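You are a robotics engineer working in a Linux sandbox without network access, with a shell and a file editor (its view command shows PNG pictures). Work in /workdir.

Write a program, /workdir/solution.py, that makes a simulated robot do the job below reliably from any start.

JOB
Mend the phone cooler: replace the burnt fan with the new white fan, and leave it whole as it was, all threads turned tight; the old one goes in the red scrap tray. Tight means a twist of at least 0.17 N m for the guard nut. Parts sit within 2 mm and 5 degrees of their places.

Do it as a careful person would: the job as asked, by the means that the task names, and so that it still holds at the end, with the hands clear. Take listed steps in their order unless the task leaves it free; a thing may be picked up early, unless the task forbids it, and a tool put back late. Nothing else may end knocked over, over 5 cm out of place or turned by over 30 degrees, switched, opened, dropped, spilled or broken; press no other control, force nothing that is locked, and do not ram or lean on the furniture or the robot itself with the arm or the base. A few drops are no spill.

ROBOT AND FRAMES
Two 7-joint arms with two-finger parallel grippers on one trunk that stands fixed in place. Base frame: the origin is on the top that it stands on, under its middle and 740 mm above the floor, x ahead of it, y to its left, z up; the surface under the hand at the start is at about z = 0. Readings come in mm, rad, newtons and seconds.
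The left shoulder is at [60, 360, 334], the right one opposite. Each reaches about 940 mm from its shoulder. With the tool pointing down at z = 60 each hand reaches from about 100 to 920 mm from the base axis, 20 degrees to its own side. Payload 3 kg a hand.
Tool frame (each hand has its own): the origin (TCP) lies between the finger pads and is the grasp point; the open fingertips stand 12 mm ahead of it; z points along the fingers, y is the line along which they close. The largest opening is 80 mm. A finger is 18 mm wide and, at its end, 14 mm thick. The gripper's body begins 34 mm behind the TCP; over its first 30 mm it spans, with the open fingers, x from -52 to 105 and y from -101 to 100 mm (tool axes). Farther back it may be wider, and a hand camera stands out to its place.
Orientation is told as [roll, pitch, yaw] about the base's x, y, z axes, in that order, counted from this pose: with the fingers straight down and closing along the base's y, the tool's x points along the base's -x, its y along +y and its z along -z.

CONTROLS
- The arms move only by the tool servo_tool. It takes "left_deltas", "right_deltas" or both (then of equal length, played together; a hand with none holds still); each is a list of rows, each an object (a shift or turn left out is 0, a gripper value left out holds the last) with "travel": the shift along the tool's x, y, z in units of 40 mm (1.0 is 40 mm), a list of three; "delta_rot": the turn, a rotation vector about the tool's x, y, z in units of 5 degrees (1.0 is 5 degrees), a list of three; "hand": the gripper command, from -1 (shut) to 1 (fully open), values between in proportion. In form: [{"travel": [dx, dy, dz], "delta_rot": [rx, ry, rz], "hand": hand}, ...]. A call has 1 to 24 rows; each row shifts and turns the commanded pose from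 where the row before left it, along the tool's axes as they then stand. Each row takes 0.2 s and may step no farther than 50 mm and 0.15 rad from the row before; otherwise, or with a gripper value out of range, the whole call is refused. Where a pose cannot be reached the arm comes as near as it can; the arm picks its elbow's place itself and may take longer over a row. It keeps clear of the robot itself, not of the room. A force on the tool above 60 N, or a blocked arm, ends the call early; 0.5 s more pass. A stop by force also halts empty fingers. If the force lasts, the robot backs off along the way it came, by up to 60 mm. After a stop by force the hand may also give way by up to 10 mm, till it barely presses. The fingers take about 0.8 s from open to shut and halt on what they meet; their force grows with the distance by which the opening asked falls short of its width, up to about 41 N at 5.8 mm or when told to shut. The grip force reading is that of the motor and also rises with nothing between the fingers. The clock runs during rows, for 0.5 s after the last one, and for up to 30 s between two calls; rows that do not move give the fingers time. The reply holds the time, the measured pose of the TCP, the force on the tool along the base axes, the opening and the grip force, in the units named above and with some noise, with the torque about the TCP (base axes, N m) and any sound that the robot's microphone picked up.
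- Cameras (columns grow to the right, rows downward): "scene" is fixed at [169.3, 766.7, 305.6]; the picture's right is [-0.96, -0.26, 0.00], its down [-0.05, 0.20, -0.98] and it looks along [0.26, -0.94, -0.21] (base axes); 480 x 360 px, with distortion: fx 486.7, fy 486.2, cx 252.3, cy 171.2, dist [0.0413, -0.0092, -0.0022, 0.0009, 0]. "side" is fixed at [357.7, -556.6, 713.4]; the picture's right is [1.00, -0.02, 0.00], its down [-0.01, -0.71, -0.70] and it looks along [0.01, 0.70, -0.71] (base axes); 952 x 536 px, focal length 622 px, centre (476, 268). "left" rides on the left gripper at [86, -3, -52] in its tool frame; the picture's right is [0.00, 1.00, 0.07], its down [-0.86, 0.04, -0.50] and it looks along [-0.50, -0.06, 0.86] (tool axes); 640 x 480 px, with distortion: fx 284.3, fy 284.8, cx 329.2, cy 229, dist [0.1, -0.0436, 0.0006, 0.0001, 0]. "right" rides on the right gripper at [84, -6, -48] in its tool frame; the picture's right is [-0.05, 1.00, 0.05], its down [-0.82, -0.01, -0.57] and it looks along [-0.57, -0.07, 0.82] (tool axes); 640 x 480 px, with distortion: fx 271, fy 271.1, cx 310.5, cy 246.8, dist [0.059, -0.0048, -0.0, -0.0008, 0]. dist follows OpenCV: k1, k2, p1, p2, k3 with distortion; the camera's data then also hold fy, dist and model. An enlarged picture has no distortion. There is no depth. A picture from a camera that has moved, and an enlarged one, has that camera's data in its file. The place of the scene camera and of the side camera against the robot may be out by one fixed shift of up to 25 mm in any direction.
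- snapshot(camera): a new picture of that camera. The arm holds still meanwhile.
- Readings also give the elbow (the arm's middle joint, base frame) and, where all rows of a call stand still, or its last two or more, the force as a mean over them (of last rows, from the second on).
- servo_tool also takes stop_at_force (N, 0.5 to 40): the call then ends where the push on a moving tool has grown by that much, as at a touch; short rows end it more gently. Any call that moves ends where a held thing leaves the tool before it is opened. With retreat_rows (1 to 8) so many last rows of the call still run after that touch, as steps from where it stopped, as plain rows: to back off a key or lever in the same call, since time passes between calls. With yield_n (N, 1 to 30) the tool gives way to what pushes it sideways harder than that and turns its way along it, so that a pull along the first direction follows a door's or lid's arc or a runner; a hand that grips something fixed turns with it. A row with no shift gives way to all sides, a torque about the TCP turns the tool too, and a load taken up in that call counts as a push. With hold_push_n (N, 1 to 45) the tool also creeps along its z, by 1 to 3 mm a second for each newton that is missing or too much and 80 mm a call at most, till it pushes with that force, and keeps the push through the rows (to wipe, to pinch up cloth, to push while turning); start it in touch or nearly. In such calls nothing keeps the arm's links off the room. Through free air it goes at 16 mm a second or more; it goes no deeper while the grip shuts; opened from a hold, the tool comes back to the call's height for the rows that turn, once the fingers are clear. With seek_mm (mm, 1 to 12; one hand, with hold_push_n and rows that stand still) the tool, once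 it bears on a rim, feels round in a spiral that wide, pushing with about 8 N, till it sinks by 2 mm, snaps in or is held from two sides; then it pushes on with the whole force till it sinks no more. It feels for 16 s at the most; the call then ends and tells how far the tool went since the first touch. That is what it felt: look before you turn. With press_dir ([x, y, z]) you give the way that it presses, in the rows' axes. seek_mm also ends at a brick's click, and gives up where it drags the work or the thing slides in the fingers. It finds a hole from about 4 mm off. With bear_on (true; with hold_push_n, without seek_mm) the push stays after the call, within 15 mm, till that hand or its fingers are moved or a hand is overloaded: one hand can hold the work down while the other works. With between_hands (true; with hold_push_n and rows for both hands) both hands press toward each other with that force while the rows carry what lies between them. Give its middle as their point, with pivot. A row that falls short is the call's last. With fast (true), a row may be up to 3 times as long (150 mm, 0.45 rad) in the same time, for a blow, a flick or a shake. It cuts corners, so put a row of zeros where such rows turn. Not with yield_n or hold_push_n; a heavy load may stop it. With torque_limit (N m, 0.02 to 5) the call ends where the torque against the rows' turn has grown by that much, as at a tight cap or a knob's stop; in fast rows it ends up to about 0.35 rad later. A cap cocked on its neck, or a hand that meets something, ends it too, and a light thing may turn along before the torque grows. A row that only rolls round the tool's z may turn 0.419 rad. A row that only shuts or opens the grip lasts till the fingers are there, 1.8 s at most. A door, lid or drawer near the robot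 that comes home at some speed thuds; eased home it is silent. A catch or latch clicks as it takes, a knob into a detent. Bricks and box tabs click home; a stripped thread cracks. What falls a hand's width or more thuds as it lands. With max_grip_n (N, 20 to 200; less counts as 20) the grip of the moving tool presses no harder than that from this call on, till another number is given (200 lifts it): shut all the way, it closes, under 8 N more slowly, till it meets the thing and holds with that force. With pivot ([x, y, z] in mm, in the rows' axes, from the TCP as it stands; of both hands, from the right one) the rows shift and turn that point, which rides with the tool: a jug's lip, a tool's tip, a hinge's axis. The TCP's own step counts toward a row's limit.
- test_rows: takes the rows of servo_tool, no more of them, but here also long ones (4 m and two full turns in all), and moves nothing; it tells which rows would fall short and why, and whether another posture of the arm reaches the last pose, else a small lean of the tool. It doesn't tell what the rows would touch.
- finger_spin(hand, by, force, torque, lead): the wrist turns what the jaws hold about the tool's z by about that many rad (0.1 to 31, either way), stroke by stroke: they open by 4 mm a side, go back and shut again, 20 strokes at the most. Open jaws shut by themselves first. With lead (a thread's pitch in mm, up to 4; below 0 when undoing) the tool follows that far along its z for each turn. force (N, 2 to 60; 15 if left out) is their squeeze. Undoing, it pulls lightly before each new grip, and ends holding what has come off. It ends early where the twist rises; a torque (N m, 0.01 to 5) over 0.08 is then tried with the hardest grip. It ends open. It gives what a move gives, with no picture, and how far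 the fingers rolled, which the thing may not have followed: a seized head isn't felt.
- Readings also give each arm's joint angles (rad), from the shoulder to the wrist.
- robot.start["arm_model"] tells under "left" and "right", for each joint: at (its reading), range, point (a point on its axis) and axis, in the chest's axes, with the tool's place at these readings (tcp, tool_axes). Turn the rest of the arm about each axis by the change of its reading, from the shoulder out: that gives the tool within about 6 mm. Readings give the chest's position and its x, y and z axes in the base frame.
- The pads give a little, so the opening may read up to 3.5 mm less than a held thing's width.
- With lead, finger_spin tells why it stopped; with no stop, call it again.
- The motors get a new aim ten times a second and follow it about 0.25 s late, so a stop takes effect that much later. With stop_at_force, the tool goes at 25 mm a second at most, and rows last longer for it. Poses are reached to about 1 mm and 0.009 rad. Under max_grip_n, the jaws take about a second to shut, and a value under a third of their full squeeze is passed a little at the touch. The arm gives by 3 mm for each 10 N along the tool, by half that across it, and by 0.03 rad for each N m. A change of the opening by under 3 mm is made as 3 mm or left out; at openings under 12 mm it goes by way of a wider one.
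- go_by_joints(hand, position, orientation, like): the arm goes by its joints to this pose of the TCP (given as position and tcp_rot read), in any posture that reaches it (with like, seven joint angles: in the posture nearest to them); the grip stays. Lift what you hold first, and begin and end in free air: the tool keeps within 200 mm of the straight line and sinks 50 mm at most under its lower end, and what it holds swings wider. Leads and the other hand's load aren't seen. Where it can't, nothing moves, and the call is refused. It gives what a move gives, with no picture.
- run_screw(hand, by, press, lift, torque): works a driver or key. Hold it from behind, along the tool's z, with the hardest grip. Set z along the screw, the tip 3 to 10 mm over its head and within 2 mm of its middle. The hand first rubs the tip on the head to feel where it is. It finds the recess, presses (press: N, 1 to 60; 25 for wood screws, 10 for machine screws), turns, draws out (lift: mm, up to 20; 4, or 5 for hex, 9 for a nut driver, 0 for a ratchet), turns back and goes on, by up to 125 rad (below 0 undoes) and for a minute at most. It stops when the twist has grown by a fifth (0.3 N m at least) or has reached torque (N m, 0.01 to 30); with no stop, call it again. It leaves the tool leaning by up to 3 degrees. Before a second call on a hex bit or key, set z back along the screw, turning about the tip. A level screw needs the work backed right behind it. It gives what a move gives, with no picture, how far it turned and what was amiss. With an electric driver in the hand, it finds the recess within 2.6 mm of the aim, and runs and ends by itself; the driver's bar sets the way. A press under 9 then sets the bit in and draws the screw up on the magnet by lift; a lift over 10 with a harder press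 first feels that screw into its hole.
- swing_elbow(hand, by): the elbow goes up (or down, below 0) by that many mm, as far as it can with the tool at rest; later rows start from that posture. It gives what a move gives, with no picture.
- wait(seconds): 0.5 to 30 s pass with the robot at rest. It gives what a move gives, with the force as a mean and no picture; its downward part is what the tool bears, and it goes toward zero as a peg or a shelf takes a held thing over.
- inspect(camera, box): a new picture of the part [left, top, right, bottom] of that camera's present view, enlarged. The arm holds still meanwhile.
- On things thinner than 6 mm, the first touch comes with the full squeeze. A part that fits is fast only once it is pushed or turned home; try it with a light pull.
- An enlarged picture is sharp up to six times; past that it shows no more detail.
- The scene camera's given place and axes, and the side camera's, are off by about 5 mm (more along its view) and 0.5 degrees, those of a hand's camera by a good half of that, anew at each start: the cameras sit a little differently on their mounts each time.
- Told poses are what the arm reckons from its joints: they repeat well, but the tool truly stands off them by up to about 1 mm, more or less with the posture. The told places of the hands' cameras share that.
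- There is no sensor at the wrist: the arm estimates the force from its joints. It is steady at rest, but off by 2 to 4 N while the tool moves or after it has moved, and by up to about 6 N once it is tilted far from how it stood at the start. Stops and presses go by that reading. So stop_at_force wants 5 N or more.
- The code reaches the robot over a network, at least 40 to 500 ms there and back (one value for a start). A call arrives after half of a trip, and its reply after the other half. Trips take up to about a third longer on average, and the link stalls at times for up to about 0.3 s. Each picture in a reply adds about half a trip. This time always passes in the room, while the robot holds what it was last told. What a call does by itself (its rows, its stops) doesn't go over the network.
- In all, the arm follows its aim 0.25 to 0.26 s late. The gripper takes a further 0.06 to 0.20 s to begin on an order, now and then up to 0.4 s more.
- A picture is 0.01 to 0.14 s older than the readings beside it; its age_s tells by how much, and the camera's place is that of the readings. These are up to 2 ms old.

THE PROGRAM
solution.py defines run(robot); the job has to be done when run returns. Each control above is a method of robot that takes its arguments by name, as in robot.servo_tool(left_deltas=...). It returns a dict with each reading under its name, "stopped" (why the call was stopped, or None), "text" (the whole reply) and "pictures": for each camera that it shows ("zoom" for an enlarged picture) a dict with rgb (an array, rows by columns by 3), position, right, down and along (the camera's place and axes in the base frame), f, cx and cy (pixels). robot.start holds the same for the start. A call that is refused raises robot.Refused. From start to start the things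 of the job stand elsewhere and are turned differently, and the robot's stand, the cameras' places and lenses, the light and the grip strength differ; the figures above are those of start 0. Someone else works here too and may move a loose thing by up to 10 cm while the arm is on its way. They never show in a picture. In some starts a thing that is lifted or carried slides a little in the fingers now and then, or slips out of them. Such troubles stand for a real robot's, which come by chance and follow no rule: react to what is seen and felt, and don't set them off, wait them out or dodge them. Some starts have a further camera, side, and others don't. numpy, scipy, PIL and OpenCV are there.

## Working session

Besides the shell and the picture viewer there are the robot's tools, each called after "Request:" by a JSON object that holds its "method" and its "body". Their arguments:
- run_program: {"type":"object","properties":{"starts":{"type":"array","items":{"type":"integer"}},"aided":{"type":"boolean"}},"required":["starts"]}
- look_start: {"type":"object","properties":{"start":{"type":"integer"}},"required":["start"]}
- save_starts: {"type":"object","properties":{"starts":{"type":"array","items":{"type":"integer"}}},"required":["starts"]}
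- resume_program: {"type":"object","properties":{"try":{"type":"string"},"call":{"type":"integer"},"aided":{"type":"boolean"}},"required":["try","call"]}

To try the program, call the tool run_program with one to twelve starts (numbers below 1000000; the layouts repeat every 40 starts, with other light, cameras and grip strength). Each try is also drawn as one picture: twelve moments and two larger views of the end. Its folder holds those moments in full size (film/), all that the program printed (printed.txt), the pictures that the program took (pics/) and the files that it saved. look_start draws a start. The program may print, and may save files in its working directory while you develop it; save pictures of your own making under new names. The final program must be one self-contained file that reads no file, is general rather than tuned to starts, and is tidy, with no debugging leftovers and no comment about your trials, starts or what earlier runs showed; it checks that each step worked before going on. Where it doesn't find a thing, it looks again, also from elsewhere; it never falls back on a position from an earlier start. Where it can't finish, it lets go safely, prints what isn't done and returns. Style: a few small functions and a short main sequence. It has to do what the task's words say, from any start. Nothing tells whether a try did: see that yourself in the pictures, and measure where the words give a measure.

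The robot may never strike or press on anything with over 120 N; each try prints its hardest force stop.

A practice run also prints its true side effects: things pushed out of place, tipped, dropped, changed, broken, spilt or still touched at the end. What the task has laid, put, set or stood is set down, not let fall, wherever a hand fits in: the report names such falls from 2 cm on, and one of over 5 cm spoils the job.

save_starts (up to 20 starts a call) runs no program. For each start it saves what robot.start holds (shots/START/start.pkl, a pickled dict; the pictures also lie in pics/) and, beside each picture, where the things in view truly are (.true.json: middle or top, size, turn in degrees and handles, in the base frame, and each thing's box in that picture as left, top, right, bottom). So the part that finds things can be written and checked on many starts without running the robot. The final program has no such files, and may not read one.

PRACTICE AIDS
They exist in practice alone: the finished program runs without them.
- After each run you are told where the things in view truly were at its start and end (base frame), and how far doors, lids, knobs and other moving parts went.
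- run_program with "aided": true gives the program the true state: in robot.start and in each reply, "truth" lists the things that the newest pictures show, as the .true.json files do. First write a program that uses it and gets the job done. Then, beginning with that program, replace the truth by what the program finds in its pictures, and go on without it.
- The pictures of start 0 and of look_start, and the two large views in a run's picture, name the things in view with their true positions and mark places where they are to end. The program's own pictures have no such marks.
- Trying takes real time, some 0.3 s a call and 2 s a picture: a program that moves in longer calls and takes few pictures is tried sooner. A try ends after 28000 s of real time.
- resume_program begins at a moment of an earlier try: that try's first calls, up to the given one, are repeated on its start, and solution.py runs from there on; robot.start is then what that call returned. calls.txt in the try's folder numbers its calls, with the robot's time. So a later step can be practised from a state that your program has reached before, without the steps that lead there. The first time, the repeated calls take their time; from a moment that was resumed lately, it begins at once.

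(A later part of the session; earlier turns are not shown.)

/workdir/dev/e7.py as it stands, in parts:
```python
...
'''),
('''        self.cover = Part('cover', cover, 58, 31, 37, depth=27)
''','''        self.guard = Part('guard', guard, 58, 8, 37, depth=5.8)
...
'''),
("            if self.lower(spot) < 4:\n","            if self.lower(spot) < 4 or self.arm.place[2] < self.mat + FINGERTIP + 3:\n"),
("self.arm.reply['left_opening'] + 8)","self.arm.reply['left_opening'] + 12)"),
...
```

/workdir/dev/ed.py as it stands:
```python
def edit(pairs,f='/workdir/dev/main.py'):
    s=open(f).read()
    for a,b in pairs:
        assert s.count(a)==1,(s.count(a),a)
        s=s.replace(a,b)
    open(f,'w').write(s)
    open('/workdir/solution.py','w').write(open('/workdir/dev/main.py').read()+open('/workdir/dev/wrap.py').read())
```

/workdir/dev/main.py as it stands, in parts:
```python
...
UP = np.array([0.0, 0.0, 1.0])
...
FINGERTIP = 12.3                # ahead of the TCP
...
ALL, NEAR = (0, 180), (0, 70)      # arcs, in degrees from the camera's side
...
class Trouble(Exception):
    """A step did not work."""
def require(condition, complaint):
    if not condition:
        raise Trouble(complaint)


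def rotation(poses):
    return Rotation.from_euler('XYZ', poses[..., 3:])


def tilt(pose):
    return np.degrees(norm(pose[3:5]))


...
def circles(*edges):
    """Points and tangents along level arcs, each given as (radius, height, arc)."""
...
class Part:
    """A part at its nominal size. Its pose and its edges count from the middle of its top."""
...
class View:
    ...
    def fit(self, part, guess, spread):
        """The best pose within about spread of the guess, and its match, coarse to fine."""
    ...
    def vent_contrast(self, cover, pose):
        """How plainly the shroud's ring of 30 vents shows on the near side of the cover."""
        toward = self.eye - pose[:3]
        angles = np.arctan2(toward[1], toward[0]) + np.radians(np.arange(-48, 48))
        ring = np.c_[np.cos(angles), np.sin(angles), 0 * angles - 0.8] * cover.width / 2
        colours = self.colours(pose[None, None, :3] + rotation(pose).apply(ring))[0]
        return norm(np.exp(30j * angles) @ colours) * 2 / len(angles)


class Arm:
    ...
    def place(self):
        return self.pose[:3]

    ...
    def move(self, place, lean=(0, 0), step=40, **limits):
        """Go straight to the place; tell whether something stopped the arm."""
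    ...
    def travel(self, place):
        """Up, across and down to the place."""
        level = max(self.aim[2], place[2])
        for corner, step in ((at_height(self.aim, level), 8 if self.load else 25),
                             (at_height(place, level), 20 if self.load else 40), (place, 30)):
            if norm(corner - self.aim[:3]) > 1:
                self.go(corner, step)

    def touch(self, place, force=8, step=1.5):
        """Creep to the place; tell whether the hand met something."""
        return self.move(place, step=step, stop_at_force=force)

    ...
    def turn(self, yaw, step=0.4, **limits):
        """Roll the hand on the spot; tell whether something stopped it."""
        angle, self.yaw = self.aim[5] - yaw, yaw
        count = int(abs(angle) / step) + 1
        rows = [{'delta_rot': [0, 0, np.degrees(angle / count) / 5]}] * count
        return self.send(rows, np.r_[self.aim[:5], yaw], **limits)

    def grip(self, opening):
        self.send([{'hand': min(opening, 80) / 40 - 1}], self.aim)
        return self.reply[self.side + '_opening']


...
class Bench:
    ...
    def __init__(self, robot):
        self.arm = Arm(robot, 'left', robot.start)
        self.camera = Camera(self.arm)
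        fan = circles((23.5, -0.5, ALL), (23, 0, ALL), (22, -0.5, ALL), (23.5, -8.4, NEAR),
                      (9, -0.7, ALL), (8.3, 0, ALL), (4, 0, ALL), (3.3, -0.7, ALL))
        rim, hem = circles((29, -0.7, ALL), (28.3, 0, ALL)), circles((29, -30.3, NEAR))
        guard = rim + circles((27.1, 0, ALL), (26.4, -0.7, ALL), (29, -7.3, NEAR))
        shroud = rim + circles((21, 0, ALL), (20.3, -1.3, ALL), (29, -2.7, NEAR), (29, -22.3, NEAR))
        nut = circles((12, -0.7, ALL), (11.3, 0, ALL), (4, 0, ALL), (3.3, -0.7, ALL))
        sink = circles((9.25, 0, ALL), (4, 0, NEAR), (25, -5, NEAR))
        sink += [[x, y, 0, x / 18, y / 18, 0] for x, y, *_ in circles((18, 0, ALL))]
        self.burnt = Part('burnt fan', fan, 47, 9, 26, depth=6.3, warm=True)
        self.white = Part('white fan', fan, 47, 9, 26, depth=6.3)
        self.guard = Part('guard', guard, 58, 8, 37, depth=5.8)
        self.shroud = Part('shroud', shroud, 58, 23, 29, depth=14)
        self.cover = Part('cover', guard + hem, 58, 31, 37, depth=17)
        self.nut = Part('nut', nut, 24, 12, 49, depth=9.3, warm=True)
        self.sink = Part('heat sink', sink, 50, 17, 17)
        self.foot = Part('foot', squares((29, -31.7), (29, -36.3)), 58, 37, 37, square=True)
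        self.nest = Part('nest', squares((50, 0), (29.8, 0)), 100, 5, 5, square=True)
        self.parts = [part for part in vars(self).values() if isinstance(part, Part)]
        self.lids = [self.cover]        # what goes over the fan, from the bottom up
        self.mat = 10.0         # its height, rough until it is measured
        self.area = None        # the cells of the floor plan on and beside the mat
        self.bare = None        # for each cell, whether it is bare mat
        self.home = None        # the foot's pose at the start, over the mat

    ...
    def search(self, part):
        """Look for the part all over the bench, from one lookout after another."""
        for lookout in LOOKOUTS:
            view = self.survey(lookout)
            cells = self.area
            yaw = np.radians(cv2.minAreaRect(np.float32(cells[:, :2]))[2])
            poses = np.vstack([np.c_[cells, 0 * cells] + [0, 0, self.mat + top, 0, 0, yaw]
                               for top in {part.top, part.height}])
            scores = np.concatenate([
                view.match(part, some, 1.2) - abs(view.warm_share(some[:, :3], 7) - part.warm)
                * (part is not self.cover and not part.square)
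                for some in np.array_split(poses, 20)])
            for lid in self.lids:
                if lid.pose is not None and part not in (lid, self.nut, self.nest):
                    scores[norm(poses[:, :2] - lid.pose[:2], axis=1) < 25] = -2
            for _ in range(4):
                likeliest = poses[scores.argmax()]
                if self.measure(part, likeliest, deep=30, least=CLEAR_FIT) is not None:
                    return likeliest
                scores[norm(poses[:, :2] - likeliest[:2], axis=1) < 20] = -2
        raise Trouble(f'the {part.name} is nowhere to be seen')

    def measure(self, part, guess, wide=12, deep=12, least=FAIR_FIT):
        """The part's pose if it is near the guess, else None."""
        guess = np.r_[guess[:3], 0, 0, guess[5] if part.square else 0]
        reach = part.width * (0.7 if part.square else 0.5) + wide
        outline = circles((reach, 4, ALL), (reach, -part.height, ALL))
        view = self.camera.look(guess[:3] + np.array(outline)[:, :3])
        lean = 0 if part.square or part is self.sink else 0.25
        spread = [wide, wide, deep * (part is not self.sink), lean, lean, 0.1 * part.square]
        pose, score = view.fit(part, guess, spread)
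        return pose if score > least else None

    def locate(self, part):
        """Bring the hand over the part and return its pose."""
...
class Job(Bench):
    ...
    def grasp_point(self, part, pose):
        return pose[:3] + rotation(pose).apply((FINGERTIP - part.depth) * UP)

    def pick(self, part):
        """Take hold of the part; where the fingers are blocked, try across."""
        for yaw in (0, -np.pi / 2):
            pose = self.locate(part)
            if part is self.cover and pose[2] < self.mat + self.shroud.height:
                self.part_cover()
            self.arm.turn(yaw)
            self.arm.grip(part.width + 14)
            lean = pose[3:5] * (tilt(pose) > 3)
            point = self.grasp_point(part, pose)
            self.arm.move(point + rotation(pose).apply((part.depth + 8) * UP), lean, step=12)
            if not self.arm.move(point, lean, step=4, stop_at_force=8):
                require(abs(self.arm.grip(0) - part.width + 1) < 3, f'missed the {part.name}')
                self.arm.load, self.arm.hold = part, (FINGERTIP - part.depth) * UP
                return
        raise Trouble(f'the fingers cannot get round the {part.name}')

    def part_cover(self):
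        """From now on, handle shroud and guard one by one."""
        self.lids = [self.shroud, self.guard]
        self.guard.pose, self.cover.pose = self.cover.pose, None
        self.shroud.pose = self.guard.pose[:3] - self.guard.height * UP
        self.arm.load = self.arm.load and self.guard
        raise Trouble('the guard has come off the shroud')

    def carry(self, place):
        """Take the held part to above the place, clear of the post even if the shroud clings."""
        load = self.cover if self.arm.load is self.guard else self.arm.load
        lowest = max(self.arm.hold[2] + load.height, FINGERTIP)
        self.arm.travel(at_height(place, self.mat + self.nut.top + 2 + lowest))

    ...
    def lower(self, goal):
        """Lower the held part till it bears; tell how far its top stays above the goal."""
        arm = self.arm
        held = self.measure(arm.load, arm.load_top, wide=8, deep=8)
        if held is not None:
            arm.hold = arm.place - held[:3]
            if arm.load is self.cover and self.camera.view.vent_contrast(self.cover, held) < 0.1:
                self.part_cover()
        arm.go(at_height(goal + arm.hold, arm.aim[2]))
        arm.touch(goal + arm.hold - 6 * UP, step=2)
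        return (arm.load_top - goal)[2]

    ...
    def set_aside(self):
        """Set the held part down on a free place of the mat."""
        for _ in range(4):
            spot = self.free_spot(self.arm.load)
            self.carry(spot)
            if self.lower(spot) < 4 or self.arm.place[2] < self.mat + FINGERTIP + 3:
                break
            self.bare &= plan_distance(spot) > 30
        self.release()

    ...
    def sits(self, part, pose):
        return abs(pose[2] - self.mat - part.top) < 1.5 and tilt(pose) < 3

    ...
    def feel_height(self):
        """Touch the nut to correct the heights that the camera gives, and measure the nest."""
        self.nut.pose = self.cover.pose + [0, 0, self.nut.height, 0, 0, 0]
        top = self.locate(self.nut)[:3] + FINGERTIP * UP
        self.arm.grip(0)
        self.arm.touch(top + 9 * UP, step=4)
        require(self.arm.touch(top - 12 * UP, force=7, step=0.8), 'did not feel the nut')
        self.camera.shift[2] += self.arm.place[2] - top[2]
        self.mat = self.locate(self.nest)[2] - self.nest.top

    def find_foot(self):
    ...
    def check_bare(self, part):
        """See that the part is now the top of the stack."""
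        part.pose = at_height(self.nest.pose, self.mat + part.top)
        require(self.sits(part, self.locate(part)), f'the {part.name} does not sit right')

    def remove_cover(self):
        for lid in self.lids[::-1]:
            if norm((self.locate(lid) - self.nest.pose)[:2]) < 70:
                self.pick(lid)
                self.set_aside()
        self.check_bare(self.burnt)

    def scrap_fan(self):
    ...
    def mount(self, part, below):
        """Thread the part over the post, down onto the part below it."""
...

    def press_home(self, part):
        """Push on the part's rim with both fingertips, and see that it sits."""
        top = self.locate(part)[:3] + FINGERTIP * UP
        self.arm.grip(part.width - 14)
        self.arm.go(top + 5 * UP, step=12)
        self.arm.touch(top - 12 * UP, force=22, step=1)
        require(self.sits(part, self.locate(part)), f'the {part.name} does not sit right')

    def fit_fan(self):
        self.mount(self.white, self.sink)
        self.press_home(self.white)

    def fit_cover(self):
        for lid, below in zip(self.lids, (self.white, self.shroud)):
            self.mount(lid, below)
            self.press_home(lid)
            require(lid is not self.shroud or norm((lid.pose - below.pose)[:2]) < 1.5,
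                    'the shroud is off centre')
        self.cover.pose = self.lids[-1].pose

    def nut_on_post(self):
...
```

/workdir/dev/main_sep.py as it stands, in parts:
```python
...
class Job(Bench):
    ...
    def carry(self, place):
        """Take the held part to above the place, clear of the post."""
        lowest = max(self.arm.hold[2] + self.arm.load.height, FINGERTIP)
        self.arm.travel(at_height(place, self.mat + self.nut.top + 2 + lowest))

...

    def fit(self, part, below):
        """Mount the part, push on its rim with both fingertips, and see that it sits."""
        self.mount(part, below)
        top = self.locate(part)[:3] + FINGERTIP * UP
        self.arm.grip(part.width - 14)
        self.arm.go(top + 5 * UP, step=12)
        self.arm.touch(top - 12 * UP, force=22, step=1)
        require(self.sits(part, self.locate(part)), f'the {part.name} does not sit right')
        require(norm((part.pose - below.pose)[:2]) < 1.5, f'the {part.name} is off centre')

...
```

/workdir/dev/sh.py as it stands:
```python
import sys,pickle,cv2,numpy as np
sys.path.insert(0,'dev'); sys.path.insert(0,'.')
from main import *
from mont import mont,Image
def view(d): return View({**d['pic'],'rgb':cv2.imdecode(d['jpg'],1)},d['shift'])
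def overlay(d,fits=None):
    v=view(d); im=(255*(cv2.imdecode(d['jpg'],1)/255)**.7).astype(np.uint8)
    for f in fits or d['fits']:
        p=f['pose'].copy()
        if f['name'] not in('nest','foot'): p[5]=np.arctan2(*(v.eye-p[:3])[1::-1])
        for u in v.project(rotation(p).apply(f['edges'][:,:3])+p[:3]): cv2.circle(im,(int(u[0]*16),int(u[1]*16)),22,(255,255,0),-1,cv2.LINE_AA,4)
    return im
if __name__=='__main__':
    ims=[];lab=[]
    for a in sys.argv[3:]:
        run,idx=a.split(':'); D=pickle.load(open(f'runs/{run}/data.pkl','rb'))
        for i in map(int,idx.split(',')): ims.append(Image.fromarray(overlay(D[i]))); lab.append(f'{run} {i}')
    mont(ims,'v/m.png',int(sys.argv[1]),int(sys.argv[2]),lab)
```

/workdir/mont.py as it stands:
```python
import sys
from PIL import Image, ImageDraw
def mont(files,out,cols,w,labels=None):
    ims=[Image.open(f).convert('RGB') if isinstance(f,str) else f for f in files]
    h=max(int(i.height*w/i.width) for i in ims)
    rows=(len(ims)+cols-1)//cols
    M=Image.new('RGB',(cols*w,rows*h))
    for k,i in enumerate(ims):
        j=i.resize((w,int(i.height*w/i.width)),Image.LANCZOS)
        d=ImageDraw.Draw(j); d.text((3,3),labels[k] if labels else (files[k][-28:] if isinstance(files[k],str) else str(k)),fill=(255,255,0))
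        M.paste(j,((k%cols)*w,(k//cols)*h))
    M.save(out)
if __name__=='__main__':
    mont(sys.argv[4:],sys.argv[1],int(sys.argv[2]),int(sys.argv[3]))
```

View /workdir/v/m.png

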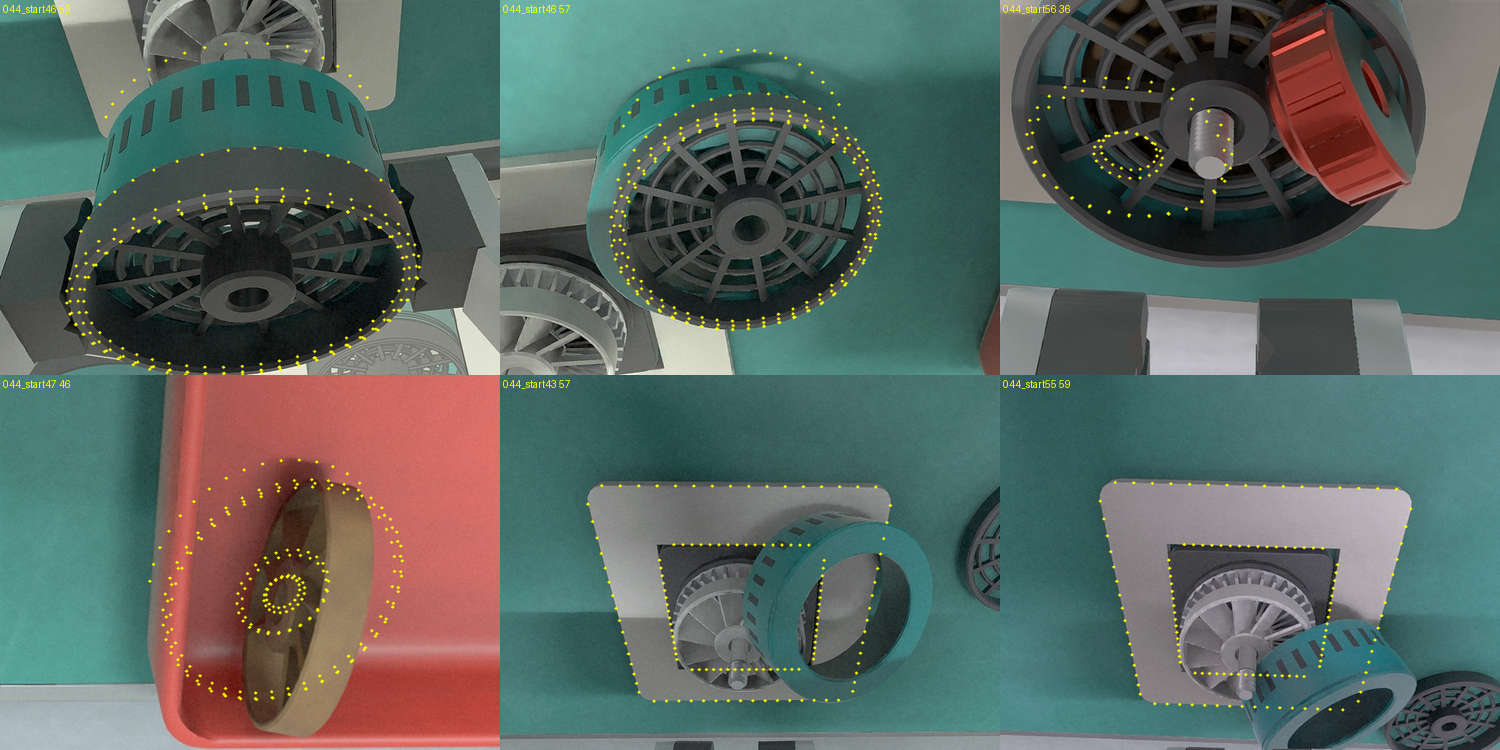

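```bash
cd /workdir && cat > dev/e14.py <<'E'
from ed import edit
edit([
('''        self.guard = Part('guard', guard, 58, 8, 37, depth=5.8)
''',''),
('''        rim, hem = circles((29, -0.7, ALL), (28.3, 0, ALL)), circles((29, -30.3, NEAR))
        guard = rim + circles((27.1, 0, ALL), (26.4, -0.7, ALL), (29, -7.3, NEAR))
''','''        rim = circles((29, -0.7, ALL), (28.3, 0, ALL))
        cover = rim + circles((27.1, 0, ALL), (26.4, -0.7, ALL), (29, -7.3, NEAR),
                              (29, -30.3, NEAR))
'''),
("Part('cover', guard + hem,","Part('cover', cover,"),
('''        self.lids = [self.cover]        # what goes over the fan, from the bottom up
''',''),
('''        self.mat = 10.0         # its height, rough until it is measured
''','''        self.mat = 10.0         # its height, rough until it is measured
        self.doubt = 50         # how far that height and the camera's may be out
'''),
('''            for lid in self.lids:
                if lid.pose is not None and part not in (lid, self.nut, self.nest):
                    scores[norm(poses[:, :2] - lid.pose[:2], axis=1) < 25] = -2
''','''            for lid in (self.cover, self.shroud):
                if lid.pose is not None and part not in (lid, self.cover, self.nut, self.nest):
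                    scores[norm(poses[:, :2] - lid.pose[:2], axis=1) < 25] = -2
'''),
('''        return pose if score > least else None
''','''        above_mat = pose[2] > self.mat + min(part.height, 8) - self.doubt
        return pose if score > least and above_mat else None
'''),
('''        self.mat = self.locate(self.nest)[2] - self.nest.top
''','''        self.mat, self.doubt = self.locate(self.nest)[2] - self.nest.top, 3.5
'''),
('''        """Take hold of the part; where the fingers are blocked, try across."""
        for yaw in (0, -np.pi / 2):
            pose = self.locate(part)
            if part is self.cover and pose[2] < self.mat + self.shroud.height:
                self.part_cover()
            self.arm.turn(yaw)
            self.arm.grip(part.width + 14)
            lean = pose[3:5] * (tilt(pose) > 3)
            point = self.grasp_point(part, pose)
            self.arm.move(point + rotation(pose).apply((part.depth + 8) * UP), lean, step=12)
            if not self.arm.move(point, lean, step=4, stop_at_force=8):
                require(abs(self.arm.grip(0) - part.width + 1) < 3, f'missed the {part.name}')
                self.arm.load, self.arm.hold = part, (FINGERTIP - part.depth) * UP
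                return
        raise Trouble(f'the fingers cannot get round the {part.name}')

    def part_cover(self):
        """From now on, handle shroud and guard one by one."""
        self.lids = [self.shroud, self.guard]
        self.guard.pose, self.cover.pose = self.cover.pose, None
        self.shroud.pose = self.guard.pose[:3] - self.guard.height * UP
        self.arm.load = self.arm.load and self.guard
        raise Trouble('the guard has come off the shroud')
''','''        """Take hold of the part; where the fingers are blocked, try from other sides."""
        for yaw in np.radians([0, -90, -45, -135]):
            pose = self.locate(part)
            self.arm.turn(yaw)
            self.arm.grip(part.width + 14)
            lean, axis = pose[3:5] * (tilt(pose) > 3), rotation(pose).apply(UP)
            point = self.grasp_point(part, pose)
            if not self.arm.move(point + (part.depth + 8) * axis, lean, step=5, stop_at_force=8):
                self.arm.move(point, lean, step=4, stop_at_force=8)
            hold = (self.arm.place - pose[:3]) @ axis
            if hold < FINGERTIP - 4:
                require(abs(self.arm.grip(0) - part.width + 1) < 3, f'missed the {part.name}')
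                self.arm.load, self.arm.hold = part, hold * UP
                return
        raise Trouble(f'the fingers cannot get round the {part.name}')
'''),
('''        """Take the held part to above the place, clear of the post even if the shroud clings."""
        load = self.cover if self.arm.load is self.guard else self.arm.load
        lowest = max(self.arm.hold[2] + load.height, FINGERTIP)
''','''        """Take the held part to above the place, clear of the post."""
        lowest = max(self.arm.hold[2] + self.arm.load.height, FINGERTIP)
'''),
('''            if arm.load is self.cover and self.camera.view.vent_contrast(self.cover, held) < 0.1:
                self.part_cover()
''',''),
('arm.touch(goal + arm.hold - 6 * UP, step=2)','arm.touch(goal + arm.hold - arm.load.height * UP, step=2)'),
('if self.lower(spot) < 4 or self.arm.place[2] < self.mat + FINGERTIP + 3:','if self.lower(spot) < 4:'),
('20 if self.load else 40','12 if self.load else 40'),
('''    def remove_cover(self):
        for lid in self.lids[::-1]:
            if norm((self.locate(lid) - self.nest.pose)[:2]) < 70:
                self.pick(lid)
                self.set_aside()
        self.check_bare(self.burnt)
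''','''    def clear_away(self, part):
        """Set the part aside if it is on the cooler or close to it."""
        if norm((self.locate(part) - self.nest.pose)[:2]) < 70:
            self.pick(part)
            self.set_aside()

    def cover_is_whole(self):
        """Whether the shroud is under the guard."""
        pose = self.locate(self.cover)
        return self.camera.view.vent_contrast(self.cover, pose) > 0.06

    def remove_cover(self):
        self.clear_away(self.cover)
        if not self.cover_is_whole():
            self.clear_away(self.shroud)
        self.check_bare(self.burnt)
'''),
('''    def press_home(self, part):
        """Push on the part's rim with both fingertips, and see that it sits."""
''','''    def fit(self, part, below):
        """Mount the part, push on its rim with both fingertips, and see that it sits."""
        self.mount(part, below)
'''),
('''        self.mount(self.white, self.sink)
        self.press_home(self.white)
''','''        self.fit(self.white, self.sink)
'''),
('''        for lid, below in zip(self.lids, (self.white, self.shroud)):
            self.mount(lid, below)
            self.press_home(lid)
            require(lid is not self.shroud or norm((lid.pose - below.pose)[:2]) < 1.5,
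                    'the shroud is off centre')
        self.cover.pose = self.lids[-1].pose
''','''        if self.cover_is_whole():
            self.fit(self.cover, self.white)
        else:
            self.clear_away(self.cover)
            self.fit(self.shroud, self.white)
            self.fit(self.cover, self.shroud)
        require(self.cover_is_whole(), 'the shroud is missing')
'''),
('''        ring = np.c_[np.cos(angles), np.sin(angles), 0 * angles - 0.8] * cover.width / 2
        colours = self.colours(pose[None, None, :3] + rotation(pose).apply(ring))[0]
        return norm(np.exp(30j * angles) @ colours) * 2 / len(angles)
''','''        ring = pose[:3] + np.c_[np.cos(angles), np.sin(angles), 0 * angles] * cover.width / 2
        colours = self.colours(ring - np.linspace(0.5, 1, 5)[:, None, None] * cover.height * UP)
        return abs((colours[..., 1] - colours[..., 0]) @ np.exp(30j * angles)).max() / 48
'''),
])
E
python dev/e14.py; awk 'length>100' dev/main.py; cat > dev/vent.py <<'E'
import sys,glob,pickle,os
sys.path.insert(0,'dev')
from sh import *
rows=[]; neg=[]
for f in sorted(glob.glob('runs/0[2-4]*/data.pkl')):
    if int(f[5:8])<36: continue
    try: D=pickle.load(open(f,'rb'))
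    except Exception: continue
    for i,d in enumerate(D):
        for q in d['fits']:
            if d.get('hand') is None or i<9: continue
            rel=q['pose'][:3]-d['hand'][:3]
            if -90<rel[2]<-40 and np.hypot(*rel[:2])<7 and q['score']>.4:
                if q['name']=='cover': rows.append((float(round(view(d).vent_contrast(Part('c',[0],q['width'],q['width']*31/58,0),q['pose']),3)),f[5:-9],i,int(rel[2])))
                if q['name']=='white fan' and rel[2]>-65:
                    u=q['width']/47; neg.append(float(round(view(d).vent_contrast(Part('c',[0],58*u,31*u,0),q['pose']+[0,0,11*u,0,0,0]),3)))
rows.sort(); print(len(rows),rows[:16],rows[-1]); print(len(neg),sorted(neg)[-6:])
E
python dev/vent.py
```

```text
388 [(0.006, '044_start55', 65, -76), (0.008, '044_start43', 62, -76), (0.138, '044_start46', 57, -54), (0.173, '043_start52', 12, -44), (0.187, '044_start44', 40, -50), (0.188, '036_start25', 83, -45), (0.188, '044_start44', 18, -50), (0.189, '044_start44', 39, -50), (0.19, '036_start25', 13, -45), (0.192, '044_start44', 14, -50), (0.193, '036_start25', 16, -45), (0.194, '036_start26', 85, -49), (0.195, '040_start203', 34, -47), (0.195, '044_start56', 17, -47), (0.196, '037_start27', 70, -47), (0.197, '043_start44', 13, -50)] (0.656, '036_start35', 12, -46)
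67 [0.008, 0.008, 0.01, 0.01, 0.01, 0.01]
```

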